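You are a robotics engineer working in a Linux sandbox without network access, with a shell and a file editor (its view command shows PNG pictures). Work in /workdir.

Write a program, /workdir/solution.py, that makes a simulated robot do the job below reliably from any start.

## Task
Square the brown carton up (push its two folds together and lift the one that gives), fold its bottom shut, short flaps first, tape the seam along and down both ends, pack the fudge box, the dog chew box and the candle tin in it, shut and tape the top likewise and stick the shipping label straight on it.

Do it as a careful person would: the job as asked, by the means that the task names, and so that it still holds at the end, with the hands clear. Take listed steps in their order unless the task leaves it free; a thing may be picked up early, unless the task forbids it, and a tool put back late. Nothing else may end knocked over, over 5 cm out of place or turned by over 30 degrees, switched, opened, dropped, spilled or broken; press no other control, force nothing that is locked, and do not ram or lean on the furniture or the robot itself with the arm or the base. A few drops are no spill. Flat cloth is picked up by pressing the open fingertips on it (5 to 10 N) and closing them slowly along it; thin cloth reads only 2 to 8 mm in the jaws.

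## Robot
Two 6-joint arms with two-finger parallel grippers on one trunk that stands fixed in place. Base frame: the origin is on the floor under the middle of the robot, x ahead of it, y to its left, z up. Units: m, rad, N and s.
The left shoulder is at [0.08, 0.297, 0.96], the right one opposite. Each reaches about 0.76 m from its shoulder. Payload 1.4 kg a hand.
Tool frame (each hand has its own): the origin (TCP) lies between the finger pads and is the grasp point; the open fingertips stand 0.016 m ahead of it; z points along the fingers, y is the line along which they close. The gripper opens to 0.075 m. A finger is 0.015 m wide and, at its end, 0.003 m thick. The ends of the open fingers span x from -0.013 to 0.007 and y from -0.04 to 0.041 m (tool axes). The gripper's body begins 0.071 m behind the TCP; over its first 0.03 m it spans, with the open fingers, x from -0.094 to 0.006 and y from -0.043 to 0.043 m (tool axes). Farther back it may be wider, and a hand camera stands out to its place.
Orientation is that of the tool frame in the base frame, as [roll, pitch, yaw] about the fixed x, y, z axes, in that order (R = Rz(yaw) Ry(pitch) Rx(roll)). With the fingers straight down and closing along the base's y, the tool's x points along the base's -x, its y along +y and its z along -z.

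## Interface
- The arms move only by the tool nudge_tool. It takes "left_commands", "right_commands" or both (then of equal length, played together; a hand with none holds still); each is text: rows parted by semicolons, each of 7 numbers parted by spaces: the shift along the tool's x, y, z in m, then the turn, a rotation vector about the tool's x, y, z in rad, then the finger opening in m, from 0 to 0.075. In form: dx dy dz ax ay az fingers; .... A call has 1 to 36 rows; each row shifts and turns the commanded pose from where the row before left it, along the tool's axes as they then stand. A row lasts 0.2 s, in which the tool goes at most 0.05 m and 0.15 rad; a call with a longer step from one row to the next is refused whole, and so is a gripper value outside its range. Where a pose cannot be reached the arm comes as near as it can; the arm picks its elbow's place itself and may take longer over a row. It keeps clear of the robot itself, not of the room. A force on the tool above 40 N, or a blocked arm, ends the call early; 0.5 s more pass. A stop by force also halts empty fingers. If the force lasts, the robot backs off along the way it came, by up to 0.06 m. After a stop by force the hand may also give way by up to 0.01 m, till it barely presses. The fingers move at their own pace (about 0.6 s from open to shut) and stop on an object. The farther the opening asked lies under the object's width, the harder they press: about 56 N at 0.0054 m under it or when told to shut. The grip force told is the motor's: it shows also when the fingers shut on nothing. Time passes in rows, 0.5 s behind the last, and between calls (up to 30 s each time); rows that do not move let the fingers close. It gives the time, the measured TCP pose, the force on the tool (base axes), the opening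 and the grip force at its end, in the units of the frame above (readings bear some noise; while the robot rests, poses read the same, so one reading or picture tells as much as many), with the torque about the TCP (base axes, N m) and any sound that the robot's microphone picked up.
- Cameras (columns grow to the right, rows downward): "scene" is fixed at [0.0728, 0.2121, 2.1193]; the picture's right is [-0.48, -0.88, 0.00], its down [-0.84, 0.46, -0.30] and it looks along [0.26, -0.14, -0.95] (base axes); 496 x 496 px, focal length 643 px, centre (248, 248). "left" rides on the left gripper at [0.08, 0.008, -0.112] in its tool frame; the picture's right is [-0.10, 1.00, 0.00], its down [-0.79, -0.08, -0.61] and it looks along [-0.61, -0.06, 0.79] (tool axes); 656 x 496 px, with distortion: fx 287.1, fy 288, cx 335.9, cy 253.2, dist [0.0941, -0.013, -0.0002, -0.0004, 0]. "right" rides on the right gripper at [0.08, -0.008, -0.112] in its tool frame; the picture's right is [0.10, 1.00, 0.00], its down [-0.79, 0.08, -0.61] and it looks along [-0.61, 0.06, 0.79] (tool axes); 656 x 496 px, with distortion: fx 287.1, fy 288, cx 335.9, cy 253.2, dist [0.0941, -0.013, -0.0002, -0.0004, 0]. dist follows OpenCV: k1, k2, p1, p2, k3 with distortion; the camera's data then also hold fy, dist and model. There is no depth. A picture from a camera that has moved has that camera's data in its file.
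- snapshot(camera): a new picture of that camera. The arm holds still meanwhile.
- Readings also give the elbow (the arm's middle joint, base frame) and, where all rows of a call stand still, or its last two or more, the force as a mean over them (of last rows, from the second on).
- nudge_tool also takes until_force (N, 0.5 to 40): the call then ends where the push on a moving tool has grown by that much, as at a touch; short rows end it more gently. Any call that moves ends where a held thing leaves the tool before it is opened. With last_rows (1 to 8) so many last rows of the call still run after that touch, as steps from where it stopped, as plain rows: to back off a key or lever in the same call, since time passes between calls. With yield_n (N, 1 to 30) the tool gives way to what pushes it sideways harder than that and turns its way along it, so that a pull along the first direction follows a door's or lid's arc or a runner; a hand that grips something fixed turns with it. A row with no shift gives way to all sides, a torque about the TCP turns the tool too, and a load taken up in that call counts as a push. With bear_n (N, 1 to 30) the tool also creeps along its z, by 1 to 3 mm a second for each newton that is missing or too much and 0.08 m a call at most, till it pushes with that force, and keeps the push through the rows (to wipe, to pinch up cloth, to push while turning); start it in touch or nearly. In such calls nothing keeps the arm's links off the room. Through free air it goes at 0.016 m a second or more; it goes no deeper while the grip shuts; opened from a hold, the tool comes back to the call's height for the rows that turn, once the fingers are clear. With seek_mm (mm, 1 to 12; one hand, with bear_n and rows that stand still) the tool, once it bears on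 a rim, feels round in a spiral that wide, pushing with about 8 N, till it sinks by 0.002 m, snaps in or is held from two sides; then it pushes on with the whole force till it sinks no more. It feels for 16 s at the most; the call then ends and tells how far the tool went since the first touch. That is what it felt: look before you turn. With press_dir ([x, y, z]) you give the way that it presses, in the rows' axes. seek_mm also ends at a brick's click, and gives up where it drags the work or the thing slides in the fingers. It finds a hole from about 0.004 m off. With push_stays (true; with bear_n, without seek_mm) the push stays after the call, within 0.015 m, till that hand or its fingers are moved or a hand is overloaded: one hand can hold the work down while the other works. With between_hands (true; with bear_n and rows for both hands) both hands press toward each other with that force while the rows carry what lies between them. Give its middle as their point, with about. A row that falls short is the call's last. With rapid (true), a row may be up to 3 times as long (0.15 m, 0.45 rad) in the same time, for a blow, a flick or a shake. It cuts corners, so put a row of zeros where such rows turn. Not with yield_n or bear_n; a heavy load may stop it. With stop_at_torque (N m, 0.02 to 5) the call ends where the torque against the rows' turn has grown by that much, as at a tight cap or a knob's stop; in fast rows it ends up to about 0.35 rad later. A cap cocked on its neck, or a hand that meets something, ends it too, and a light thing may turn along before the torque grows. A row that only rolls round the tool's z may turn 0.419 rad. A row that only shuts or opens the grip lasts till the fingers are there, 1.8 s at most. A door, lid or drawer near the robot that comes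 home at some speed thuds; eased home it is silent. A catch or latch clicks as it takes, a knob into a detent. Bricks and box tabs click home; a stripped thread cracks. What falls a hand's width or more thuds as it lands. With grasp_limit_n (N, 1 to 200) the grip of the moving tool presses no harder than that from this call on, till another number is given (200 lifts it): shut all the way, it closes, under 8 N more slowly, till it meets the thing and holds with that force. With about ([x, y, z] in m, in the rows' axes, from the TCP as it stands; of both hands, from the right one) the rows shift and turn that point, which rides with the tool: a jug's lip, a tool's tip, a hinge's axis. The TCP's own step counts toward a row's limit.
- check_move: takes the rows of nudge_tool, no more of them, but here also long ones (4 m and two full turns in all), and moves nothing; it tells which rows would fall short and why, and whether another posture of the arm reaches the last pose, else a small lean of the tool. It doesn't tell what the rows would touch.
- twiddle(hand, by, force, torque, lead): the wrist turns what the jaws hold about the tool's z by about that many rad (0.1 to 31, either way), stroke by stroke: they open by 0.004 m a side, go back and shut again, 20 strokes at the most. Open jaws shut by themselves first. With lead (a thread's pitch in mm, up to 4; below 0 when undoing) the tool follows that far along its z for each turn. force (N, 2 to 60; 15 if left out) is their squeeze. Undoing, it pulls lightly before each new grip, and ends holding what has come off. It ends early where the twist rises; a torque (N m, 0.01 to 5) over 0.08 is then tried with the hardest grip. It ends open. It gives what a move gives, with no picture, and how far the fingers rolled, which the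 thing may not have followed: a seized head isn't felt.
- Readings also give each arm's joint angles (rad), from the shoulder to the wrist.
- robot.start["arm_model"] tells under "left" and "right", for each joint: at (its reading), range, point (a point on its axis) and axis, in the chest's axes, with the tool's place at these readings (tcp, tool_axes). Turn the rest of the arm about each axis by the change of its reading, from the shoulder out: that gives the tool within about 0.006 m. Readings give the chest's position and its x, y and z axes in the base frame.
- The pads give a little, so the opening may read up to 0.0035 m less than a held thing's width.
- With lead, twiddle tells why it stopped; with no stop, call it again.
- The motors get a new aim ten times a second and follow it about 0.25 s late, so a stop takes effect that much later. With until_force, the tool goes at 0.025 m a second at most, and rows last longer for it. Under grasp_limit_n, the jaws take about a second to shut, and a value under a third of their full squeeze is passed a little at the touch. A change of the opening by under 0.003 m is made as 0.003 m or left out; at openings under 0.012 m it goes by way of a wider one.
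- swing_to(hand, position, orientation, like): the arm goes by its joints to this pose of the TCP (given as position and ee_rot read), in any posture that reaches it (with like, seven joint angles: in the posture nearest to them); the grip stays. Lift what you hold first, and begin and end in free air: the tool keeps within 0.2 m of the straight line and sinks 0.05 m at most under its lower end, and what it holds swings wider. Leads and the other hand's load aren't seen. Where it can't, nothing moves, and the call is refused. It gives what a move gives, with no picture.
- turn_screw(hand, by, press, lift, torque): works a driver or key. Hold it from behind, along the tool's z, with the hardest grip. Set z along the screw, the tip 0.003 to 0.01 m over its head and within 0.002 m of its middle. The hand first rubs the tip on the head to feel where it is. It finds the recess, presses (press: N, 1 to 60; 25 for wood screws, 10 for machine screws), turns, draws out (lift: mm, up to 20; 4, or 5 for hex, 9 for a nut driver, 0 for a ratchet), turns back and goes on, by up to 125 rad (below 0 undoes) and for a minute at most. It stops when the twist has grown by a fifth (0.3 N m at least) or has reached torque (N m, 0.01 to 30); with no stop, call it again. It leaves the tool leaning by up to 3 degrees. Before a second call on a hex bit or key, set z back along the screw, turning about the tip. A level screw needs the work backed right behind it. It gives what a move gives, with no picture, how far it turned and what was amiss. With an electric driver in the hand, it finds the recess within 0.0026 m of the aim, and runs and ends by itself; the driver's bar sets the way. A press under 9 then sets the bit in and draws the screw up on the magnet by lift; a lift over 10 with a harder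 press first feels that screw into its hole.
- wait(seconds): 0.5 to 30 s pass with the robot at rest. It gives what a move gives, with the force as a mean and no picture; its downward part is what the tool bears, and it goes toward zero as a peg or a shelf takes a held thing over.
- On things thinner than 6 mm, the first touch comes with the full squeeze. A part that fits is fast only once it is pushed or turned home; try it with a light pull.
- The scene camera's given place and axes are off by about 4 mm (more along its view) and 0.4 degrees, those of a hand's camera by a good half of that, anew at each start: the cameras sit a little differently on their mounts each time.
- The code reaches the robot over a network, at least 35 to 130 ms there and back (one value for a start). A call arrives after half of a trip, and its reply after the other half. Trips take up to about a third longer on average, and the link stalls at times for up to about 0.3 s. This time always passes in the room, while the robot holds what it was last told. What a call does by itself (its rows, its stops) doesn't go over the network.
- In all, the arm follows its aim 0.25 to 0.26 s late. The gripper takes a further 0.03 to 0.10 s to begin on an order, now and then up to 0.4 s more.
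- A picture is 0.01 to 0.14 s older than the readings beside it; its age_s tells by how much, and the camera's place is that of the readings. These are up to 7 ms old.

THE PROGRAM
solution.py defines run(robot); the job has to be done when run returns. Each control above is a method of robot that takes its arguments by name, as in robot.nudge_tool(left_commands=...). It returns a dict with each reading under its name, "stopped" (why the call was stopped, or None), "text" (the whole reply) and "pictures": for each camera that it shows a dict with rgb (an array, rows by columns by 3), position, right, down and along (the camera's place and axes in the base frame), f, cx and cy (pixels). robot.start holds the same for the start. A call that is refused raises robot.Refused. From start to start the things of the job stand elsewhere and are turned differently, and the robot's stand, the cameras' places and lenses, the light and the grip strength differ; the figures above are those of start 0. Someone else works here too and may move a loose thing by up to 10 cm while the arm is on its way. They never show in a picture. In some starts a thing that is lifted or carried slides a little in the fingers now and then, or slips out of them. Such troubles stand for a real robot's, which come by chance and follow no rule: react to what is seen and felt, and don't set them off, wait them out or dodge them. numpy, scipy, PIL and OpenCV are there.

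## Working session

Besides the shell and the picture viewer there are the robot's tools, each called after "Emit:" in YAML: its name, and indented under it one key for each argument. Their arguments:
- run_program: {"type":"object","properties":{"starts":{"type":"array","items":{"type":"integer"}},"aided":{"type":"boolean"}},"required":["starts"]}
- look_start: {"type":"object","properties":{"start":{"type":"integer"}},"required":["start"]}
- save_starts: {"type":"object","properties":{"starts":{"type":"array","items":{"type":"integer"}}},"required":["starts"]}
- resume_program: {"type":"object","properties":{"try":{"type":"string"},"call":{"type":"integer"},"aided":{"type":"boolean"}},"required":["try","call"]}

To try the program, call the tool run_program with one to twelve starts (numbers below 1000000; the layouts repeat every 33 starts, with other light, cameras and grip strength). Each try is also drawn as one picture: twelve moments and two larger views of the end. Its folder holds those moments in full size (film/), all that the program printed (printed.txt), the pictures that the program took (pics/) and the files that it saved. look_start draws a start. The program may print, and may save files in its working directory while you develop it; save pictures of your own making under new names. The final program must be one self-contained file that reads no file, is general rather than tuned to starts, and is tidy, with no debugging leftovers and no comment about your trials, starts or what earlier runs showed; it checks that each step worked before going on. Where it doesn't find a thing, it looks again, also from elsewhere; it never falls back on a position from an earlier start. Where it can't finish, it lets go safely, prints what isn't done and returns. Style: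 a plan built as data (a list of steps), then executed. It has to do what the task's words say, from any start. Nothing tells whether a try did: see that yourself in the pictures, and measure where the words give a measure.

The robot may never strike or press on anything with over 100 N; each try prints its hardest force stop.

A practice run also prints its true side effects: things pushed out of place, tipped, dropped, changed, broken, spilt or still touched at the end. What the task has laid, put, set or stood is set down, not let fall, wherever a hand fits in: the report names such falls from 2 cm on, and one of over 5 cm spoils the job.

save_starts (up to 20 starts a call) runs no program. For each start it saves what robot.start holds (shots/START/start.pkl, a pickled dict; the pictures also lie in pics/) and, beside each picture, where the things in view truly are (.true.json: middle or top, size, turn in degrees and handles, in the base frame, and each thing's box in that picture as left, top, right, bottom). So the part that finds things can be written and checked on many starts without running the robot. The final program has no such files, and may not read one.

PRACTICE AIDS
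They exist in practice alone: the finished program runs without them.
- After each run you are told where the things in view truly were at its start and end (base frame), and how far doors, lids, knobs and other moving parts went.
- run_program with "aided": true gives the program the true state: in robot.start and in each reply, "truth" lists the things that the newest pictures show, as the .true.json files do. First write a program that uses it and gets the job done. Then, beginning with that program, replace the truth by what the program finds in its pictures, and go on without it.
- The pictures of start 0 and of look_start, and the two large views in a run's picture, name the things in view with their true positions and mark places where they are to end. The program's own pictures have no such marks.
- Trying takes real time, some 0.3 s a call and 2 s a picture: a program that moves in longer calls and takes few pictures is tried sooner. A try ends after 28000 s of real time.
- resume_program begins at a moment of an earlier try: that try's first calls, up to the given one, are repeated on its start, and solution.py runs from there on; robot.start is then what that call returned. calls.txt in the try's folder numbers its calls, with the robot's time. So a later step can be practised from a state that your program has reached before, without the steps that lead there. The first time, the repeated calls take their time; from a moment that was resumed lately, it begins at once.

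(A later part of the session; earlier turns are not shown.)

```bash
cd /workdir; cat src/d_bench.py src/e_carton.py
```

```text
from c_see import *

# ---------------------------------------------------------------- what the robot knows of the bench

Shot = namedtuple("Shot", "camera view joints widths")
PARKED = {h: pose([0.28, SIDE[h] * 0.44, 1.08], axes(dipped(X, 65), x=-X)) for h in HANDS}
VANTAGES = [(-0.08, 0.35, 0.3), (-0.16, 0.26, 0.34), (0.0, 0.3, 0.26)]
SURVEY = [(-0.14, 0.3, 1.1, -0.05, -90), (0.05, 0.1, 1.05, 0.1, -90), (-0.14, 0.05, 1.05, 0.1, -45),
          (-0.05, 0.15, 1.05, -0.05, -45), (-0.14, 0.2, 1.15, -0.05, 0), (-0.14, 0.15, 1.1, 0, 135)]
WELL_SEEN = 0.45


class Bench:
    """Keeps track of the carton and the other things, and takes the hands safely past them."""

    def __init__(self, robot):
        self.rig = Rig(robot)
        self.calibration, self.grey = Calibration(self.rig.model), {}
        self.board, self.places = None, {}
        self.shape, self.carton = FLAT, None
        self.gun_home = self.gun_grasp = None

    def carton_body(self):
        return [] if self.carton is None else self.shape(self.carton)["brown"]

    def bodies(self, *left_out):
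        return [p for name, x in self.places.items() if name not in left_out for p in body(name, x)]

    def travel(self, jaws=None, **targets):
        """Takes the hands up, over whatever is in their way, and down to these poses."""
        paths = {}
        for hand, T in targets.items():
            now = self.rig.aimed(hand)
            ends = [np.vstack(hand_pieces(P, OPEN)) for P in (now, T)]
            way = np.vstack(ends) * [1, 1, 0]
            below = [p[:, 2].max() for p in self.carton_body() + self.bodies() if apart(way, p * [1, 1, 0]) < 0.03]
            floor = max(below, default=BOARD) + 0.03
            raised = [shifted(P, UP * max(0, floor - end[:, 2].min())) for P, end in zip((now, T), ends)]
            paths[hand] = raised + [T]
        self.rig.move(jaws=jaws, rest=1, **paths)

    def park(self, *hands):
        self.travel({h: OPEN for h in hands}, **{h: PARKED[h] for h in hands})

    def check_grip(self, hand, least, most, what):
        if not least < self.rig.width(hand) < most:
            raise Trouble("%s is not between the %s fingers" % (what, hand))

    def shoot(self, camera):
        view = View(self.rig.robot.snapshot(camera=camera)["pictures"][camera], self.grey.get(camera))
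        self.grey[camera] = view.grey
        return Shot(camera, view, {h: self.rig.joints(h) for h in HANDS}, {h: self.rig.width(h) for h in HANDS})

    def develop(self, shot):
        """The shot's view from the camera's true place, with the robot's own parts left out."""
        view, pieces = copy.copy(shot.view), []
        view.place = self.calibration.place(shot.camera, view.place, shot.joints.get(shot.camera))
        for hand, q in shot.joints.items():
            arm = self.calibration.arm[hand]
            parts = hand_pieces(arm.fk(q), shot.widths[hand])
            pieces += parts[:3] if hand == shot.camera else parts + link_pieces(arm, q)
        view = view.without(pieces)
        if shot.camera in HANDS:
            view.free[335:] = 0
        return view

    def look(self, *cameras):
        return [self.develop(self.shoot(camera)) for camera in cameras]

    def watch(self, hands, target, vantage, turn=0.0):
        """Points the hands' cameras at the target, each from its own side."""
        eyes = {h: target + rot(UP, turn) @ np.multiply(vantage, [1, SIDE[h], 1]) for h in hands}
        self.travel({h: OPEN for h in hands}, **{h: aim(np.maximum(eyes[h], [0.24, -1, 0]), target) for h in hands})

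    def survey(self):
        """Calibrates the arms and cameras on the flat carton, and finds all things."""
        self.park(*HANDS)
        shots = [self.shoot("scene")]
        board, carton = self.first_sight(shots[0])
        for hand in HANDS:
            side = SIDE[hand]
            for ahead, aside, height, offset, roll in SURVEY:
                eye = np.array([0.205 + carton[0] / 2 + ahead, carton[1] / 2 + side * aside, height])
                target = np.array([carton[0], carton[1] + side * offset, BOARD])
                self.rig.move(rest=1, **{hand: aim(eye, target, rot(target - eye, side * roll) @ -X)})
                shots.append(self.shoot(hand))
            self.park(hand)
        shots.append(self.shoot("scene"))
        self.calibration = Calibration(self.rig.model)
        sightings = [Sighting(s.camera, s.view.place, s.joints.get(s.camera),
                              resect(self.develop(s), carton, board, 0.05 if s.camera in HANDS else 0)) for s in shots]
        self.carton, self.board, misfit = self.calibration.solve(sightings, carton, board)
        good = [s.camera for s, m in zip(sightings, misfit) if m < 10 and s.fit.support > WELL_SEEN]
        if min(map(good.count, HANDS)) < 5 or misfit[[0, -1]].max() > 20:
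            raise Trouble("the views of the flat carton disagree")
        self.rig.arm = dict(self.calibration.arm)
        views = [self.develop(shot) for shot in shots]
        for name in THINGS:
            if not self.spot(name, views):
                self.find(name)

    def first_sight(self, shot):
        """Finds the board and the flat carton on it, in the scene's picture or else with a hand's camera."""
        for hand in (None, *HANDS):
            if hand:
                self.watch([hand], np.array([0.47, -0.07, BOARD]), (-0.17, 0.2, 0.45))
                shot = self.shoot(hand)
                self.park(hand)
            views = [self.develop(shot)]
            board = scan(views, PACKING_BOARD, 0, 0.016, (0.48, -0.05), 0.25, np.arange(-9, 10, 1.5))
            board = refine(views, PACKING_BOARD, board, [0.02, 0.02, 3])
            carton = refine(views, FLAT, scan(views, FLAT, 0.01, 0.016, board.x, 0.2, range(-60, 120, 3)), [0.02, 0.02, 4])
            if min(board.support, carton.support) > WELL_SEEN:
                return board.x, carton.x
        raise Trouble("the flat carton is not to be seen")

    def spot(self, name, views):
        """Searches these views for a thing on the board, and tells whether it is there."""
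        thing = THINGS[name]
        shape = rigid(**{thing.colour: thing.pieces})
        turning = len(thing.headings) > 1
        for centre, reach in ((self.places.get(name), 0.13), (self.board, 0.5)):
            if centre is None:
                continue
            x = scan(views, shape, thing.level, 0.009, centre, reach, thing.headings)
            near = [v.without(self.carton_body() + self.bodies(name), frame(x)[:3, 3]) for v in views]
            fit = refine(near, shape, climb(near, shape, x, [0.004, 0.004, 4 * turning]), [0.01, 0.01, 8 * turning + 1e-3])
            if fit.support > WELL_SEEN and doubt(fit) < 0.002:
                self.places[name] = fit.x
                return True
        return False

    def find(self, name, hand=None):
        """Looks for a thing: with the given hand from where it is, then from other places."""
        if hand and self.spot(name, self.look(hand, "scene")):
            return
        ends = [self.board + [0, side * 0.3, 0] for side in (1, -1)]
        for x in [self.places.get(name, self.board)] + ends + [self.board]:
            looking = "left" if x[1] > self.board[1] else "right"
            self.park(*[h for h in HANDS if h != looking and self.rig.opening[h] == OPEN])
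            self.watch([looking], frame(x)[:3, 3], (-0.1, 0.03, 0.33))
            if self.spot(name, self.look(looking, "scene")):
                return
        raise Trouble("the %s is not to be seen" % name)

    def fit_carton(self, views, steps):
        views = [v.without(self.bodies()) for v in views]
        steps = np.array(steps, float)[:len(self.carton)]
        spread = np.array([0.02, 0.02, 5, 6, 10, 10, 10, 10])[:len(steps)]
        x = climb(views, self.shape, self.carton, steps * (np.arange(len(steps)) < 3))
        fit = refine(views, self.shape, climb(views, self.shape, x, steps / 2), spread)
        if fit.support > 0.33 and doubt(fit) < 0.003:
            self.carton = fit.x
            return True
        return False

    def find_carton(self, hands=HANDS, here=False, steps=(0.02, 0.02, 8, 10, 0, 0, 0, 0)):
        """Measures the carton anew, starting from what is expected; gives the views."""
        height = np.vstack(self.carton_body())[:, 2].max() - BOARD
        for vantage in [None] * here + VANTAGES:
            if vantage:
                self.watch(hands, frame(self.carton, 0.01)[:3, 3], vantage + UP * 0.35 * height, self.carton[2] / 2)
            views = self.look(*HANDS, "scene")
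            if self.fit_carton(views, steps):
                return views
        raise Trouble("the carton is not as expected")
from d_bench import *

# ---------------------------------------------------------------- handling the carton

TAPING_HEADING = 55


def in_step(*moments):
    """Turns a sequence of {hand: pose} into a path for each hand."""
    return {hand: [moment[hand] for moment in moments] for hand in moments[0]}


def raised(moment, height):
    return {hand: shifted(T, UP * height) for hand, T in moment.items()}


def work_spot(board, purpose):
    """Where on this board both arms reach the carton well: x, y, heading."""
    if purpose == "squaring":
        return np.array([min(0.483, board[0] + 0.075), min(-0.11, board[1] - 0.02), 0])
    x, y, heading, overhang = {"folding": (0.43, -0.06, 0, 0.09), "taping": (0.43, -0.11, TAPING_HEADING, 0.09),
                               "turning": (0.44, -0.09, 10, 0.1), "packing": (0.41, -0.06, 6, 0.13)}[purpose]
    return np.array([np.clip(x, board[0] - overhang, board[0] + 0.015), y, heading])


def under_wall(flat):
    """The place of the flat carton's lower long wall."""
    return flat + 0.085 * level(flat[2] + 90)


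def stop_finger(y, z, lean):
    """The left fingertips as a stop for the left fold."""
    return tip([-0.005, y, z], [0.35, -sin(lean), -cos(lean)], x=-X)


def fold_finger(span, angle):
    """The right fingertips at the right fold, this far from the left fold and this steeply above it."""
    lean = 15 - 0.4 * angle
    return tip([0, 0.12 - span * cos(angle), span * sin(angle) - 0.002], [0.15, sin(lean), -cos(lean)], x=-X)


def corner_finger(walls):
    """The right fingertips at the upper right corner of the lying carton."""
    return tip([0, -0.125 - 0.17 * cos(walls), 0.17 * sin(walls) - 0.008], [0.2, 0, -1], x=-X)


def drag(bench, target):
    """Slides the flat carton to a place under the fingertips of both hands."""
    rig, start = bench.rig, bench.carton
    middle = (start[2] + target[2]) / 2

    def hands(share, force, height=0.0):
        x = start + share * (target - start)
        spots = {h: frame(x, 0.011 + height)[:3, 3] + SIDE[h] * 0.1 * level(90 + x[2] - middle) for h in HANDS}
        return {h: rig.pushing(h, tip(spots[h], dipped(level(-SIDE[h] * 50), 58), x=-UP), -UP * force) for h in HANDS}
    bench.travel({h: 0 for h in HANDS}, **hands(0, 0, 0.05))
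    rig.move(step=0.012, rest=1, **in_step(hands(0, 0), hands(0, 7)))
    rig.move(step=0.012, turn=4, rest=2, **in_step(*[hands(share, 7) for share in np.linspace(0, 1, 7)]))
    rig.move(step=0.02, **in_step(hands(1, 0), hands(1, 0, 0.08)))
    bench.carton = target


def square_up(bench):
    """Pushes the two folds together, lifts the right one and bends the walls over till they stay."""
    rig = bench.rig
    for _ in range(4):
        C, seen = frame(under_wall(bench.carton)), bench.carton
        down = {"left": C @ stop_finger(0.13, -0.002, 38), "right": C @ fold_finger(0.43, 0)}
        bench.travel({h: 0 for h in HANDS}, **raised(down, 0.09))
        bench.find_carton(here=True)
        if np.linalg.norm((bench.carton - seen) * [1, 1, 0.003]) < 0.01:
            break
    C, spot = frame(under_wall(bench.carton)), work_spot(bench.board, "squaring") + UP * bench.carton[2]
    down = {"left": C @ stop_finger(0.13, -0.002, 38), "right": C @ fold_finger(0.43, 0)}
    rig.move(step=0.02, jaws={h: 0 for h in HANDS}, **in_step(raised(down, 0.04), down))
    rig.move(step=0.008, left=C @ stop_finger(0.105, -0.002, 38), right=C @ fold_finger(0.39, 0))
    lifting = [(0.39, 4), (0.39, 15), (0.39, 25), (0.39, 30), (0.35, 30), (0.31, 33), (0.28, 35)]
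    rig.move(step=0.015, right=[C @ fold_finger(*stage) for stage in lifting])
    rig.move(step=0.01, left=C @ stop_finger(0.117, 0.012, 38))
    rig.move(step=0.01, left=frame(spot) @ stop_finger(0.117, 0.012, 38), right=frame(spot) @ fold_finger(0.28, 35))
    bench.shape, bench.carton = lying, np.r_[spot, 88]
    overbend(bench, 10)


def overbend(bench, seconds):
    """Holds the walls bent past square for a while, lets them spring back and measures them."""
    rig, C = bench.rig, frame(bench.carton)
    rig.move(step=0.01, turn=3.5, left=C @ stop_finger(0.117, 0.009, 55), right=C @ corner_finger(95))
    rig.move(step=0.01, right=[C @ corner_finger(walls) for walls in (110, 120, 128)])
    rig.wait(seconds)
    back = [corner_finger(walls) for walls in (115, 100, 85, 75)] + [shifted(corner_finger(70), [0, -0.05, 0.03])]
    rig.move(step=0.015, right=[C @ T for T in back])
    rig.move(left=C @ stop_finger(0.167, 0.09, 55))
    bench.find_carton()


def true_up(bench):
    """Bends the walls over again as long as they rest short of square."""
    for _ in range(3):
        if bench.carton[3] > 83:
            return
        C, walls = frame(bench.carton), bench.carton[3]
        bench.travel({h: 0 for h in HANDS}, left=C @ stop_finger(0.16, 0.07, 55),
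                     right=C @ shifted(corner_finger(walls), [0, -0.04, 0]))
        bench.rig.move(step=0.015, left=C @ stop_finger(0.125, 0.009, 55))
        bench.carton[3] = 88
        overbend(bench, min(0.7 * (89 - walls), 14))
    raise Trouble("the walls spring back too far")


def stand_up(bench):
    """Takes the lying carton by its upper flap and stands it on its far end."""
    rig, C, walls = bench.rig, frame(bench.carton), bench.carton[3]
    flap = np.array([-0.108, -0.17 * cos(walls), 0.17 * sin(walls)])
    spot = work_spot(bench.board, "folding")

    def hand(point, pitch):
        return pose(point, rot(Y, pitch) @ axes(level(20), y=-UP))

    def hanging(tilt, height=0.0):
        return frame(spot) @ hand([-0.077, -0.02, height] + rot(Y, tilt) @ [-0.243, 0, 0.17], 76)
    bench.travel({"right": 0.06}, left=PARKED["left"], right=C @ hand(flap + [-0.075, -0.08, 0.06], 45))
    rig.move(step=0.025, rest=1, right=[C @ hand(flap + [-0.06, -0.02, 0.022], 35), C @ hand(flap + UP * 0.005, 25)])
    rig.move(step=0.006, rest=1, jaws={"right": 0.025}, right=C @ hand(flap + [0.002, 0.003, 0.022], 25))
    rig.move(step=0.018, rest=1, jaws={"right": 0}, right=C @ hand(flap + [0.02, 0.02, 0.09], 25))
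    bench.check_grip("right", 0.001, 0.007, "the flap")
    rig.move(step=0.02, turn=5, rest=2, right=[C @ hand(flap + [0.02, 0.04, 0.14], 45), hanging(65, 0.025)])
    rig.move(step=0.015, rest=2, right=[hanging(tilt) for tilt in range(65, 91, 5)])
    bench.shape, bench.carton = Standing(INVERTED), np.r_[spot, 88, 0, 0, 0, 0]
    rig.grip(right=0.04)
    rig.move(right=[shifted(hanging(90), d) for d in ([-0.01, -0.02, 0.06], [-0.07, -0.2, 0.08])])
    bench.find_carton()
    if abs(bench.carton[3] - 90) > 9:
        raise Trouble("the carton does not stand square")


def fold_short_flaps(bench):
    """Folds both short flaps in at once, so that their pushes cancel."""
    rig, C = bench.rig, frame(bench.carton, bench.shape.hinge - 0.0035)

    def hands(angle, lead, away=0.0):
        poses = {}
        for hand in HANDS:
            outward = Y * SIDE[hand]
            along, out = flap_axes(outward, angle)
            poses[hand] = C @ tip(outward * (0.122 + away) + 0.066 * along - lead * out, dipped(-outward, 48), x=outward)
        return poses
    bench.travel({h: 0.06 for h in HANDS}, **raised(hands(0, -0.05), 0.06))
    rig.move(rest=1, **hands(0, -0.03))
    for angles in ((0, 10, 20, 30, 45), (60, 75, 90, 105)):
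        rig.move(step=0.012, rest=1, **in_step(*[hands(angle, min(0.022, angle / 1000)) for angle in angles]))
    rig.move(step=0.02, **in_step(hands(100, 0), hands(80, 0), raised(hands(40, 0, 0.05), 0.04)))
    bench.carton[[4, 6]] = 65
    bench.find_carton(steps=(0.01, 0.01, 4, 6, 40, 0, 40, 0))
    if bench.carton[[4, 6]].min() < 35:
        raise Trouble("a short flap is still up")


def fold_long_flaps(bench):
    """Holds the short flaps down, and creases the long ones over them by their side edges."""
    rig, C = bench.rig, frame(bench.carton, bench.shape.hinge)

    def pinch(hand, angle, lean, height, inset):
        side = SIDE[hand]
        along, _ = flap_axes(-side * X, angle)
        point = -side * 0.087 * X + side * (0.12 - inset) * Y + height * along
        return C @ tip(point, -side * Y * cos(lean) - along * sin(lean), x=-side * along)

    def easiest(hand, leans):
        return max(leans, key=lambda lean: rig.arm[hand].ease(*[pinch(hand, a, lean, 0.06, 0.033) for a in (10, 45, 82)]))
    near_lean, far_lean = easiest("left", (-15, -5, 5, 15)), easiest("right", (20, 28, 36, 45))

    def low(angle, height, force=0.0, inset=0.036):
        return rig.pushing("left", pinch("left", angle, 36, height, inset), -UP * force)

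    def near(angle, inset=0.033, rise=0.0):
        return shifted(pinch("left", angle, near_lean, 0.056, inset), UP * rise)

    def far(angle, inset=0.033, rise=0.0):
        return shifted(pinch("right", angle, far_lean, 0.06, inset), UP * rise)

    def holder(y, z, x=0.04):
        return C @ tip([x, -y, z], dipped(Y, 48), x=-Y)
    bench.travel({"left": 0.04, "right": 0}, left=shifted(low(0, 0.05, inset=-0.04), UP * 0.06), right=holder(0.09, 0.15))
    rig.move(rest=1, left=[low(0, 0.05, inset=-0.04), low(0, 0.04, inset=0.03)],
             right=[holder(0.07, 0.08), holder(0.065, 0.045)])
    rig.move(step=0.012, rest=1, jaws={"left": 0.015}, left=low(0, 0.002, 3.5), right=holder(0.06, -0.012))
    rig.grip(left=0)
    bench.check_grip("left", 0.001, 0.007, "the near flap")
    rig.move(turn=4.6, rest=1, left=[low(angle, 0.002, 3) for angle in (15, 30, 46)])
    rig.move(rest=1, jaws={"right": 0.045},
             right=[holder(0.08, 0.05), holder(0.17, 0.09, 0.07), far(3, -0.04, 0.02), far(3)])
    rig.grip(right=0)
    bench.check_grip("right", 0.001, 0.007, "the far flap")
    rig.move(turn=5.2, right=[far(angle, rise=-0.008) for angle in (12, 22, 34, 48, 64, 84)],
             left=[low(angle, 0.002, 3) for angle in (46, 45, 39, 32, 28, 26)])
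    rig.move(turn=5.7, jaws={"left": 0.02}, left=low(22, 0.005), right=far(62))
    rig.move(step=0.02, rest=1, jaws={"left": 0.04}, left=[low(20, 0.03, inset=0.02), near(18)], right=[far(54), far(50)])
    rig.grip(left=0)
    bench.check_grip("left", 0.001, 0.007, "the near flap")
    rig.move(turn=5.2, rest=1, left=[near(angle, rise=-0.006) for angle in (28, 46, 64, 84)])
    rig.move(turn=5.7, jaws={h: 0.012 for h in HANDS}, left=near(50), right=far(48))
    rig.move(jaws={h: 0.02 for h in HANDS}, left=[near(46, -0.03), near(30, -0.06, 0.08)],
             right=[far(46, -0.03), far(30, -0.06, 0.08)])
    bench.carton[4:] = 85, 45, 85, 45
    bench.find_carton(steps=(0.01, 0.01, 4, 0, 0, 20, 0, 20))
    if bench.carton[[5, 7]].min() < 28:
        raise Trouble("a long flap is still up")


def slide(bench, purpose):
    """Takes two opposite corners between the open fingers and slides the carton to its work spot."""
    rig, target = bench.rig, work_spot(bench.board, purpose)
    height, squeeze = (0.125, 2.5) if bench.shape.hinge == INVERTED else (0.072, 6)
    for _ in range(3):
        start = bench.carton[:3].copy()
        if np.linalg.norm((start - target) * [1, 1, 0.003]) < 0.025:
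            return

        def hands(share, clearance, force):
            x, poses = start + share * (target - start), {}
            C = frame(x, height)
            for hand in HANDS:
                corner = SIDE[hand] * np.array([HALF_WIDTH, HALF_LENGTH, 0])
                facing = level(max(-125, -102 - x[2]) if hand == "left" else min(55, 92 - x[2]))
                point = corner + unit(corner) * clearance - SIDE[hand] * 0.03 * np.abs(np.cross(UP, facing))
                T = C @ tip(point - 0.005 * facing, dipped(facing, 46), x=-UP)
                poses[hand] = rig.pushing(hand, T, -C[:3, :3] @ unit(corner) * force)
            return poses
        bench.travel({h: 0.06 for h in HANDS}, **raised(hands(0, 0.07, 0), 0.13))
        rig.move(**hands(0, 0.045, 0))
        rig.move(step=0.015, rest=1, **in_step(hands(0, 0, 0), hands(0, 0, squeeze)))
        rig.move(step=0.015, turn=4.6, rest=2, **in_step(*[hands(share, 0, squeeze) for share in (0.25, 0.5, 0.75, 1)]))
        bench.carton[:3] = target
        rig.move(step=0.02, **in_step(hands(1, 0, 0), hands(1, 0.04, 0), raised(hands(1, 0.05, 0), 0.13)))
        bench.find_carton()
    raise Trouble("the carton does not go to its place")


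def turn_over(bench):
    """Lifts the carton between both hands, rolls it over with the left wrist and sets it down."""
    rig, spot = bench.rig, work_spot(bench.board, "packing")
    start, aloft, end = np.r_[bench.carton[:3], 0.119], np.array([0.44, -0.08, 13, 0.252]), np.r_[spot, 0.07]
    up = np.array([0, 0, 0, 1])

    def hands(x, roll, pitch, force=10.0, clearance=0.0):
        C = frame(x, x[3])
        R = rot(X, pitch) @ rot(Y, roll) @ axes(-Y, x=-UP)
        upper = 0.024 * (pitch > 0) * UP
        spots = {"left": Y * (0.124 + clearance) + upper, "right": -Y * (0.126 + clearance)}
        poses = {"left": C @ tip(spots["left"] - rot(X, pitch) @ upper, R[:, 2], x=R[:, 0]),
                 "right": tip(carried(C, spots["right"]), dipped(level(88), 30 + 8 * (pitch >= 30)), x=-X)}
        return {h: rig.braced(h, T, (carried(C, spots[h]), force * (SIDE[h] * C[:3, 1] - 0.055 * UP)))
                for h, T in poses.items()}
    bench.travel({"left": 0.045, "right": 0}, **hands(start + 0.13 * up, -90, 30, 0, 0.06))
    rig.move(**hands(start, -90, 15, 0, 0.03))
    rig.move(step=0.012, rest=1, **in_step(hands(start, -90, 15, 0), hands(start, -90, 15)))
    rig.move(step=0.01, rest=1, **hands(start + 0.03 * up, -90, 12))
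    rig.move(step=0.015, turn=4.6, rest=1, **in_step(hands((start + aloft) / 2 + 0.02 * up, -90, 5), hands(aloft, -90, 0)))
    rig.move(turn=6.9, rest=1, **in_step(*[hands(aloft, roll, 0) for roll in range(-60, 91, 30)]))
    rig.move(step=0.02, turn=4.6, rest=1, **in_step(hands(aloft - [0, 0, 3, 0.06], 90, 15), hands(end + 0.03 * up, 90, 30)))
    rig.move(step=0.008, rest=1, **hands(end - 0.008 * up, 90, 30))
    bench.shape, bench.carton = Standing(UPRIGHT), np.r_[spot, 90, 0, 0, 0, 0]
    rig.move(step=0.02, **in_step(hands(end, 90, 30, 0), hands(end + 0.01 * up, 90, 30, 0, 0.03),
                                  hands(end + 0.2 * up, 90, 30, 0, 0.07)))
    bench.find_carton()
```

```bash
cd /workdir; cat src/f_goods.py src/g_tape.py src/h_plan.py
```

```text
from e_carton import *

# ---------------------------------------------------------------- handling the goods and the tape gun

Good = namedtuple("Good", "hand width height lean berth")
GOODS = {FUDGE: Good("left", 0.052, 0.036, -20, (0.036, -0.055)), CHEWS: Good("left", 0.055, 0.04, -20, (-0.036, -0.055)),
         TIN: Good("right", 0.055, 0.04, -30, (0, 0.062))}
ROLLER, GUN_MIDDLE, GUN_WEIGHT = np.array([0.14, -0.048, 0.029]), np.array([0.01, 0, 0.029]), 5.0
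TAPING_GRASP = tip([-0.055, -0.018, 0.005], dipped(X, 78), x=X)
MOVING_GRASPS = [tip([x, -0.018, 0.005], dipped(X, pitch), x=-X) for x in (-0.06, -0.08) for pitch in (90, 78, 66)]


def grasp_of(name, heading, lean, offset=0.0):
    """The hand on one of the goods, with its camera toward this heading."""
    R = axes(-UP * cos(lean) + level(heading) * sin(lean), x=level(heading))
    return pose(offset * level(heading) + UP * (GOODS[name].height - 0.006), R)


def grasps_of(name, leans):
    if name == TIN:
        return [grasp_of(name, heading, lean) for lean in leans for heading in range(0, 360, 30)]
    return [grasp_of(name, heading, lean, offset) for lean in leans for heading in (0, 180) for offset in (0.008, 0.022)]


def hand_for(name):
    return GOODS[name].hand if name in GOODS else "right"


def jaws_for(name):
    return min(OPEN, GOODS[name].width + 0.018) if name in GOODS else 0.055


def best_grasp(bench, name, grasps, *places, others=None):
    """The grasp that is best in reach and clear of other things at all these places, or None."""
    others = bench.bodies(name) + bench.carton_body() if others is None else others
    best, rating = None, 0
    for H in grasps:
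        poses = [frame(x) @ H for x in places]
        pieces = [np.vstack([p, p + UP * 0.06]) for T in poses for p in hand_pieces(T, jaws_for(name))]
        clear = min(room(pieces, others), 0.012) - 0.002
        if clear > 0:
            ease = min(bench.rig.arm[hand_for(name)].ease(*poses, *[shifted(T, UP * 0.05) for T in poses]), 0.2) - 0.03
            if ease * clear > rating:
                best, rating = H, ease * clear
            if rating > 0.00169:
                break
    return best


def pick(bench, name, grasps, *also_at):
    """Hovers over a thing till it is seen to lie still there, grips it and gives the grasp."""
    rig, hand = bench.rig, hand_for(name)
    for _ in range(5):
        seen = bench.places[name]
        H = best_grasp(bench, name, grasps, seen, *also_at)
        if H is None:
            raise Trouble("the hand has no room at the " + name)
        hover = shifted(frame(seen) @ H, UP * 0.075)
        bench.travel({hand: jaws_for(name)}, **{hand: hover})
        bench.find(name, hand)
        now = bench.places[name]
        now[2] = seen[2] + wrap(now[2] - seen[2], 360 if name == GUN else 180)
        if np.linalg.norm((now - seen) * [1, 1, 0.001]) < 0.012 and gap(rig.aimed(hand), hover)[0] < 0.03:
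            break
    else:
        raise Trouble("the %s does not lie still" % name)
    T = frame(now) @ H
    rig.move(step=0.015, rest=1, **{hand: [shifted(T, UP * 0.045), T]})
    rig.grip(200 if name == GUN else 15, **{hand: 0})
    check_held(bench, name)
    return H


def check_held(bench, name):
    width = GOODS[name].width if name in GOODS else 0.022
    bench.check_grip(hand_for(name), width - 0.007, width + 0.005, "the " + name)


def way_out(bench, name):
    """The shortest shift along the board after which a thing can be lifted freely."""
    own, others = body(name, bench.places[name]), bench.bodies(name) + bench.carton_body()
    shifts = [level(heading) * distance for distance in (0, 0.025, 0.05) for heading in range(0, 360, 45)]
    return max(shifts, key=lambda d: min(room([np.vstack([p + d / 2, p + d]) for p in own], others), 0.003) +
               min(room([np.vstack([p + d, p + d + UP * 0.1]) for p in own], others), 0.006))


def carry(bench, name, grasps, target):
    """Lifts a thing just clear of the others, and sets it down at another place on the board."""
    rig, hand = bench.rig, hand_for(name)
    H = pick(bench, name, grasps, target)
    start, end, out = frame(bench.places[name]) @ H, frame(target) @ H, way_out(bench, name)
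    swept = [np.vstack([p + out, q]) for p, q in zip(body(name, bench.places[name]), body(name, target))]
    passed = [p[:, 2].max() - BOARD for p in bench.bodies(name) + bench.carton_body() if room(swept, [p]) < 0.01]
    height = UP * (max(passed, default=0) + 0.02)
    rig.move(step=0.015, turn=4.6, rest=1, **{hand: [shifted(start, UP * 0.008), shifted(start, out + UP * 0.008),
                                                     shifted(start, out + height), shifted(end, height), end]})
    check_held(bench, name)
    bench.places[name] = target.copy()
    rig.grip(200, **{hand: jaws_for(name)})
    rig.move(step=0.025, rest=1, **{hand: shifted(end, UP * 0.08)})
    bench.find(name, hand)
    if np.linalg.norm(bench.places[name][:2] - target[:2]) > 0.02:
        raise Trouble("the %s is not where it was put" % name)


def on_board(bench, pieces, overhang):
    corners = carried(inverse(frame(bench.board)), np.vstack(pieces))
    return (np.abs(corners[:, :2]) < np.array([0.185, 0.46]) + overhang).all()


def places_near(bench, x, headings):
    """Places all over the board, the nearest to x first."""
    grid = itertools.product(np.arange(-0.16, 0.17, 0.02), np.arange(-0.44, 0.45, 0.02))
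    spots = [carried(frame(bench.board), [a, b, 0])[:2] for a, b in grid]
    places = [np.r_[spot, heading] for spot in spots for heading in headings(spot)]
    return sorted(places, key=lambda p: np.linalg.norm((p - x) * [1, 1, 0.0007]))


def set_aside(bench, name, needed):
    """Moves one of the goods to the nearest place that is not needed and from which it can be packed."""
    here, grasps = bench.places[name], grasps_of(name, (0, -20, 20, 35))
    grasps = [H for H in grasps if best_grasp(bench, name, [H], here) is not None]
    taken = needed + bench.bodies(name) + bench.carton_body()
    for x in places_near(bench, here, lambda _: [here[2]] if name == TIN else here[2] + np.arange(-90, 91, 30)):
        pieces = body(name, x)
        if grasps and on_board(bench, pieces, 0) and room(pieces, taken) > 0.018 \
                and best_grasp(bench, name, grasps_of(name, [GOODS[name].lean]), x) is not None \
                and best_grasp(bench, name, grasps, x) is not None:
            return carry(bench, name, grasps, x)
    raise Trouble("there is no free place for the " + name)


def gun_berth(bench, home):
    """The nearest place where the tape gun lies so that the wrist can take it for taping."""
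    shoulder = bench.rig.arm["right"].points[0]
    busy = [carried(frame(work_spot(bench.board, purpose)), drum(0, 0, 0.19, (0, 0.2))) for purpose in ("taping", "folding")]
    for x in places_near(bench, home, lambda spot: [heading_of(spot - shoulder[:2]) + 68]):
        pieces = body(GUN, x)
        if on_board(bench, pieces[1:], 0.01) and room(pieces, busy) > 0.01 \
                and best_grasp(bench, GUN, [TAPING_GRASP], x, others=[]) is not None \
                and best_grasp(bench, GUN, MOVING_GRASPS, x, home, others=[]) is not None:
            return x
    raise Trouble("the tape gun is out of reach")


def flat_target(bench):
    """Where the flat carton has to lie for squaring: where it is, if the hands can work there."""
    feeder, middle = body(LABEL, bench.places[LABEL]), bench.board + [-0.03, -0.01, 0]
    for x, leeway in ((bench.carton, 0.003), (middle, 0.02)):
        left = hand_pieces(frame(under_wall(x)) @ stop_finger(0.13, -0.002, 38), 0)
        if abs(x[2]) < 16 and x[0] < bench.board[0] + 0.04 and room(left, feeder) > leeway:
            return x
    return middle + [0, -0.025, 0]


def make_room(bench):
    """Moves goods out of the way of the work, and slides the flat carton to where it can be squared."""
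    for _ in range(7):
        flat = flat_target(bench)
        C, W = frame(under_wall(flat)), frame(work_spot(bench.board, "squaring") + UP * flat[2])
        needed = [np.vstack(FLAT(x)["brown"]) for x in np.linspace(bench.carton, flat, 7)]
        needed += hand_pieces(C @ stop_finger(0.13, -0.002, 38), 0) + hand_pieces(C @ fold_finger(0.43, 0), 0)
        needed += hand_pieces(W @ stop_finger(0.125, 0.009, 55), 0)
        needed += [np.vstack([carried(T, box((-0.137, 0.137), (-0.15, 0.125), (0, 0.1))) for T in (C, W)])]
        needed += [carried(frame(work_spot(bench.board, purpose)), drum(0, 0, 0.16, (0, 0.2)))
                   for purpose in ("folding", "taping", "packing")]
        berth = gun_berth(bench, bench.places[GUN])
        needed += body(GUN, berth) + hand_pieces(frame(berth) @ TAPING_GRASP, jaws_for(GUN))
        in_way = [name for name in GOODS if room(body(name, bench.places[name]), needed) < 0.006]
        if in_way:
            free = [name for name in in_way if best_grasp(bench, name, grasps_of(name, (0, -20, 20)), bench.places[name]) is not None]
            set_aside(bench, (free + in_way)[0], needed)
        elif flat is not bench.carton:
            drag(bench, flat)
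            bench.find_carton()
        else:
            return
    raise Trouble("things stay in the way")


def pack(bench, name):
    """Takes one of the goods and sets it down in its berth on the carton's floor."""
    rig, good = bench.rig, GOODS[name]
    hand, grasps = good.hand, grasps_of(name, [good.lean])
    bench.park(*[h for h in HANDS if h != hand])
    if best_grasp(bench, name, grasps, bench.places[name]) is None:
        set_aside(bench, name, [])
    H = pick(bench, name, grasps)
    start, out = frame(bench.places[name]) @ H, way_out(bench, name)
    C = frame(bench.carton, 0.008) @ pose([0, 0, 0], rot(UP, SIDE[hand] * 90 - heading_of(H[:3, 0])))
    across, along = good.berth

    def inside(x, y, z, load=1.5):
        T = shifted(C, rot(UP, bench.carton[2]) @ [x, y, z]) @ H
        return rig.braced(hand, T, (T[:3, 3], -UP * load))
    entry = along + SIDE[hand] * 0.008
    rig.move(step=0.02, **{hand: [shifted(start, UP * 0.008), shifted(start, out + UP * 0.008), shifted(start, out + UP * 0.05)]})
    check_held(bench, name)
    rig.move(rest=1, **{hand: [shifted(start, out + UP * 0.225), inside(0, entry, 0.22)]})
    check_held(bench, name)
    rig.move(step=0.02, rest=1, **{hand: [inside(0, entry, 0.12), inside(across / 3.6, entry, 0.065)]})
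    rig.move(step=0.012, rest=1, **{hand: [inside(across, along, 0.05), inside(across, along, 0.01), inside(across, along, -0.006, 0)]})
    check_held(bench, name)
    del bench.places[name]
    rig.grip(200, **{hand: good.width + 0.008})
    rig.move(step=0.02, **{hand: [inside(0.95 * across, along, 0.04, 0), inside(0, entry, 0.08, 0), inside(0, entry, 0.22, 0)]})
    if not is_packed(bench, name):
        raise Trouble("the %s is not in the carton" % name)


def is_packed(bench, name):
    """Looks into the carton, and tells whether the thing lies there below the rim."""
    hand, C = GOODS[name].hand, frame(bench.carton)
    bench.watch([hand], carried(C, [0, GOODS[name].berth[1], 0.04]), (-0.02, 0.1, 0.36))
    view, = bench.look(hand)
    inner = view.cover([carried(C, box((-0.083, 0.083), (-0.118, 0.118), (0.008, 0.05)))])
    return np.sum(inner * view.free * (view.like(THINGS[name].colour) > 0)) > 250
from f_goods import *

# ---------------------------------------------------------------- taping and labelling
# A stage of the tape gun's way: its speed (m a row), and points with the roller's place along the seam and
# above the top, the gun's tilt, and the force of the carton on the roller along the seam and upward.

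TAPE_ON = [(0.02, [(-0.17, -0.043, -20, 0, 0)]),
           (0.008, [(-0.135, -0.043, -20, 0, 0), (-0.135, -0.043, -20, -5, 0)]),
           (0.008, [(-0.135, -0.029, -20, -5, 0)]),
           (0.008, [(-0.135, -0.015, -18, -5, 0)]),
           (0.008, [(-0.135, -0.003, -15, -5, 0)]),
           (0.008, [(-0.131, 0.008, -10, -3, 3)]),
           (0.006, [(-0.122, 0.0125, -5, -1, 5), (-0.11, 0.0125, 0, 0, 5)]),
           (0.008, [(-0.05, 0.0125, 5, 0, 5)])]
TAPE_OFF = [(0.008, [(0.03, 0.0125, 15, -0.5, 5), (0.08, 0.0125, 38, -0.5, 5)]),
            (0.007, [(0.11, 0.0125, 44, 0, 5)]),
            (0.005, [(0.122, 0.0125, 48, 0, 4), (0.14, 0.01, 52, 0, 2.5)]),
            (0.008, [(0.14, -0.008, 52, 0, 0), (0.135, -0.012, 52, 5, 0)]),
            (0.008, [(0.135, -0.025, 52, 5, 0)]),
            (0.008, [(0.135, -0.045, 52, 5, 0)]),
            (0.008, [(0.135, -0.045, 36, 4, 0)]),
            (0.015, [(0.145, -0.045, 34, 0, 0), (0.17, -0.04, 30, 0, 0), (0.19, 0, 20, 0, 0), (0.17, 0.06, 10, 0, 0)]),
            (0.025, [(0, 0.06, 0, 0, 0), (-0.2, 0.05, -5, 0, 0)])]


def rolling(y, z, tilt):
    """The tape gun, nose down, with its roller at this place."""
    R = np.array([[0, 0, -1], [-sin(tilt), -cos(tilt), 0], [-cos(tilt), sin(tilt), 0]])
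    return pose([0, y, z] - R @ ROLLER, R)


GUN_READY = frame([0.46, -0.36, 29]) @ rolling(0, 0.17, 0)


def with_gun(bench, G, force=np.zeros(3), weight=GUN_WEIGHT):
    """The pose to aim for so that the held gun rests at G, with this force on its roller."""
    return bench.rig.braced("right", G @ bench.gun_grasp, (carried(G, GUN_MIDDLE), -UP * weight), (carried(G, ROLLER), force))


def ready_gun(bench):
    """Turns the tape gun on the board so that it can be taken for taping."""
    if bench.gun_home is None:
        bench.gun_home = bench.places[GUN].copy()
    if best_grasp(bench, GUN, [TAPING_GRASP], bench.places[GUN]) is None:
        carry(bench, GUN, MOVING_GRASPS, gun_berth(bench, bench.gun_home))


def take_gun(bench):
    """Lifts the tape gun, turns it nose down and looks how it sits in the fingers."""
    rig = bench.rig
    bench.gun_grasp = H = pick(bench, GUN, [TAPING_GRASP])
    rig.move(step=0.02, right=shifted(rig.aimed("right"), UP * 0.15))
    rig.move(turn=5.7, rest=3, right=with_gun(bench, GUN_READY))
    check_held(bench, GUN)
    views, T = bench.look("right", "scene"), rig.at("right")

    def shape(x):
        return {"red": [carried(T @ twist(x) @ inverse(H), piece) for piece in THINGS[GUN].pieces]}
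    x = climb(views, shape, np.zeros(6), [0.004, 0, 0.004, 0, 0.05, 0])
    fit = refine(views, shape, x, [0.006, 0.001, 0.004, 0.01, 0.1, 0.01], mean=np.zeros(6))
    bench.gun_grasp = H @ inverse(twist(fit.x))
    if fit.support < WELL_SEEN or abs(fit.x[4]) > 0.35:
        raise Trouble("the tape gun sits askew in the fingers")


def lay_gun_down(bench):
    rig, G = bench.rig, frame(bench.places[GUN])
    rig.move(turn=5.7, right=[with_gun(bench, shifted(GUN_READY, UP * 0.02)), with_gun(bench, shifted(G, UP * 0.13))])
    rig.move(step=0.02, rest=1, right=with_gun(bench, shifted(G, UP * 0.02)))
    rig.move(step=0.008, rest=1, right=with_gun(bench, shifted(G, -UP * 0.002), weight=0))
    rig.grip(right=jaws_for(GUN))
    bench.gun_grasp = None
    rig.move(rest=1, right=shifted(rig.aimed("right"), UP * 0.09))
    bench.find(GUN, "right")


def return_gun(bench):
    carry(bench, GUN, MOVING_GRASPS, bench.gun_home)


def hold_shut(bench):
    """Presses both long flaps down with the open left fingers, one on each."""
    rig, C = bench.rig, frame(bench.carton, bench.shape.hinge + 0.002)

    def hand(height, force):
        return rig.pushing("left", C @ tip([0, 0.07, height], dipped(-Y, 62), x=Y), -UP * force)
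    bench.travel({"left": OPEN}, left=hand(0.11, 0))
    rig.move(rest=1, left=hand(0.075, 0))
    rig.move(step=0.015, left=[hand(0.04, 2), hand(0.025, 6)])
    rig.move(step=0.008, rest=2, jaws={"left": 0.055}, left=hand(0, 16))
    bench.carton[4:] = 90, 86, 90, 86
    bench.find_carton(["right"], steps=(0.008, 0.008, 4, 0, 0, 0, 0, 0))


def tape_seam(bench):
    """Rolls one strip up the right end, along the seam and down the left end, while the left hand steadies."""
    rig = bench.rig
    ready_gun(bench)
    hold_shut(bench)
    take_gun(bench)
    C = frame(bench.carton, bench.shape.hinge + 0.002)

    def roll(stages):
        for speed, points in stages:
            rig.move(step=speed, rest=1, right=[with_gun(bench, C @ rolling(y, z, tilt), C[:3, :3] @ [0, along, up])
                                                for y, z, tilt, along, up in points])
    roll(TAPE_ON)
    beside = tip(carried(C, [0.062, 0.05, 0]), dipped(level(-100), 33), x=level(80))
    rig.move(left=[shifted(rig.at("left"), UP * 0.03), shifted(beside, UP * 0.04)])
    rig.move(step=0.012, rest=1, jaws={"left": 0}, left=rig.pushing("left", beside, -UP * 11))
    roll(TAPE_OFF)
    rig.move(step=0.02, left=[rig.at("left"), shifted(rig.at("left"), UP * 0.06)])
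    lay_gun_down(bench)
    bench.carton[4:] = 90
    covered = tape_cover(bench, bench.find_carton(steps=(0.008, 0.008, 4, 0, 0, 10, 0, 10)))
    if min(covered) < 0.75:
        raise Trouble("the tape covers only %s of right end, seam and left end" % np.round(covered, 2))


def tape_cover(bench, views):
    """The shares of the right end's top 3 cm, the seam and the left end's top 3 cm that show tape."""
    C = frame(bench.carton, bench.shape.hinge + 0.002)
    down = np.outer(np.linspace(-0.03, -0.004, 8), UP)
    stretches = [(down - HALF_LENGTH * Y, -Y), (np.outer(np.linspace(-0.115, 0.115, 40), Y), UP), (down + HALF_LENGTH * Y, Y)]
    shares = []
    for points, normal in stretches:
        votes = np.zeros(len(points))
        for view in views:
            facing = unit(carried(inverse(C), view.place[:3, 3]) - points.mean(0)) @ normal
            pixels = view.project(carried(C, points[:, None] + np.outer([-0.06, -0.012, 0.012, 0.06], X)))
            depth = view.read(view.tint.sum(axis=2), pixels)
            taped = depth[:, 1:3].max(axis=1) > 1.3 * depth[:, [0, 3]].mean(axis=1)
            votes += (facing > 0.2) * facing * view.read(view.free, pixels).all(axis=1) * np.where(taped, 1, -1)
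        shares.append(np.mean(votes[votes != 0] > 0) if votes.any() else 0.0)
    return shares


def stick_label(bench):
    """Peels the label off by its free end, lays it along the far flap and presses it on."""
    rig = bench.rig
    bench.park("right")
    bench.find(LABEL)
    F = frame(bench.places[LABEL], 0.075)
    T = tip([-0.041, 0, -0.003], dipped(X, 18), y=-UP)
    ready = F @ shifted(T, [-0.035, 0, 0.008])
    bench.travel({"left": 0.03}, left=F @ shifted(T, [-0.06, 0, 0.1]))
    rig.move(rest=1, left=ready)
    rig.settle("left", ready)
    corrected = rig.settle("left", ready)
    rig.move(step=0.01, rest=1, left=corrected(F @ T))
    rig.grip(200, left=0)
    rig.move(step=0.005, rest=1, left=corrected(F @ shifted(T, [-0.005, 0, 0.015])))
    rig.move(step=0.012, left=[corrected(F @ shifted(T, d)) for d in ([-0.03, 0, 0.06], [-0.05, 0, 0.13])])
    M = frame(bench.carton, UPRIGHT + 0.0025) @ pose([0.04, 0, 0])

    def laying(height):
        return M @ tip([0, np.sqrt(0.098 ** 2 - min(height, 0.056) ** 2) - 0.057, height + 0.003], dipped(-Y, 18), y=-UP)

    def presser(x, y, height, force=0.0):
        return rig.pushing("right", tip(carried(M, [x, y, height]), dipped(Y, 60), x=-Y), -UP * force)
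    rig.move(rest=1, left=[shifted(laying(0.12), 0.03 * M[:3, 1]), laying(0.075)])
    corrected = rig.settle("left", laying(0.075))
    for heights in ((0.056, 0.045, 0.03), (0.015, 0)):
        rig.move(step=0.006, rest=1, left=[corrected(laying(height)) for height in heights])
    bench.travel({"right": 0}, right=presser(0, -0.02, 0.03))
    rig.move(step=0.008, rest=1, right=presser(0, -0.02, 0, 6))
    rig.grip(left=0.012)
    rig.move(step=0.008, left=[shifted(rig.aimed("left"), M[:3, :3] @ d) for d in ([0, 0.03, 0.006], [0, 0.08, 0.03])])
    bench.park("left")
    last = 0, -0.02
    for spot in [(-0.02, -0.04), (0.02, -0.04), (0.02, 0), (-0.02, 0), (-0.02, 0.04), (0.02, 0.04)]:
        rig.move(step=0.015, rest=1, right=[presser(*last, 0.012), presser(*spot, 0.012), presser(*spot, 0, 6)])
        last = spot
    rig.move(step=0.02, right=presser(*last, 0.06))
    check_label(bench, M)


def check_label(bench, M):
    def shape(x):
        return {"white": [carried(frame(x, UPRIGHT + 0.003 - 0.075), LABEL_FACE)]}
    views = bench.find_carton(steps=(0.008, 0.008, 4, 0, 0, 0, 0, 0))
    x = climb(views, shape, np.r_[M[:2, 3], bench.carton[2] + 90], [0.01, 0.01, 6])
    fit = refine(views, shape, x, [0.02, 0.02, 10])
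    if fit.support < WELL_SEEN or abs(wrap(fit.x[2] - bench.carton[2], 90)) > 6:
        raise Trouble("the label does not lie straight on the carton")
from g_tape import *

# ---------------------------------------------------------------- the plan

Step = namedtuple("Step", "words action arguments tries", defaults=((), 1))
PLAN = [Step("calibrate and find the things", Bench.survey, tries=3),
        Step("make room", make_room, tries=3),
        Step("square the carton up", square_up),
        Step("set the walls square", true_up),
        Step("stand the carton bottom up", stand_up),
        Step("fold the short bottom flaps", fold_short_flaps),
        Step("fold the long bottom flaps", fold_long_flaps),
        Step("turn the carton for taping", slide, ["taping"]),
        Step("tape the bottom", tape_seam),
        Step("turn the carton back", slide, ["turning"]),
        Step("turn the carton over", turn_over),
        Step("pack the fudge box", pack, [FUDGE]),
        Step("pack the dog chew box", pack, [CHEWS]),
        Step("pack the candle tin", pack, [TIN]),
        Step("fold the short top flaps", fold_short_flaps),
        Step("fold the long top flaps", fold_long_flaps),
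        Step("turn the carton for taping", slide, ["taping"]),
        Step("tape the top", tape_seam),
        Step("put the tape gun back", return_gun),
        Step("stick the label on", stick_label),
        Step("clear the hands", Bench.park, HANDS)]


def perform(bench, step):
    """Does one step, again if need be; gives what went wrong at the last try, or None."""
    for _ in range(step.tries):
        try:
            step.action(bench, *step.arguments)
            return None
        except (Trouble, bench.rig.robot.Refused) as trouble:
            problem = str(trouble)
    return problem


def run(robot):
    bench = Bench(robot)
    for index, step in enumerate(PLAN):
        problem = perform(bench, step)
        if problem:
            print("Stopped, since %s. Not done: %s." % (problem, "; ".join(s.words for s in PLAN[index:])))
            return
    print("The carton is packed, taped and labelled.")
```

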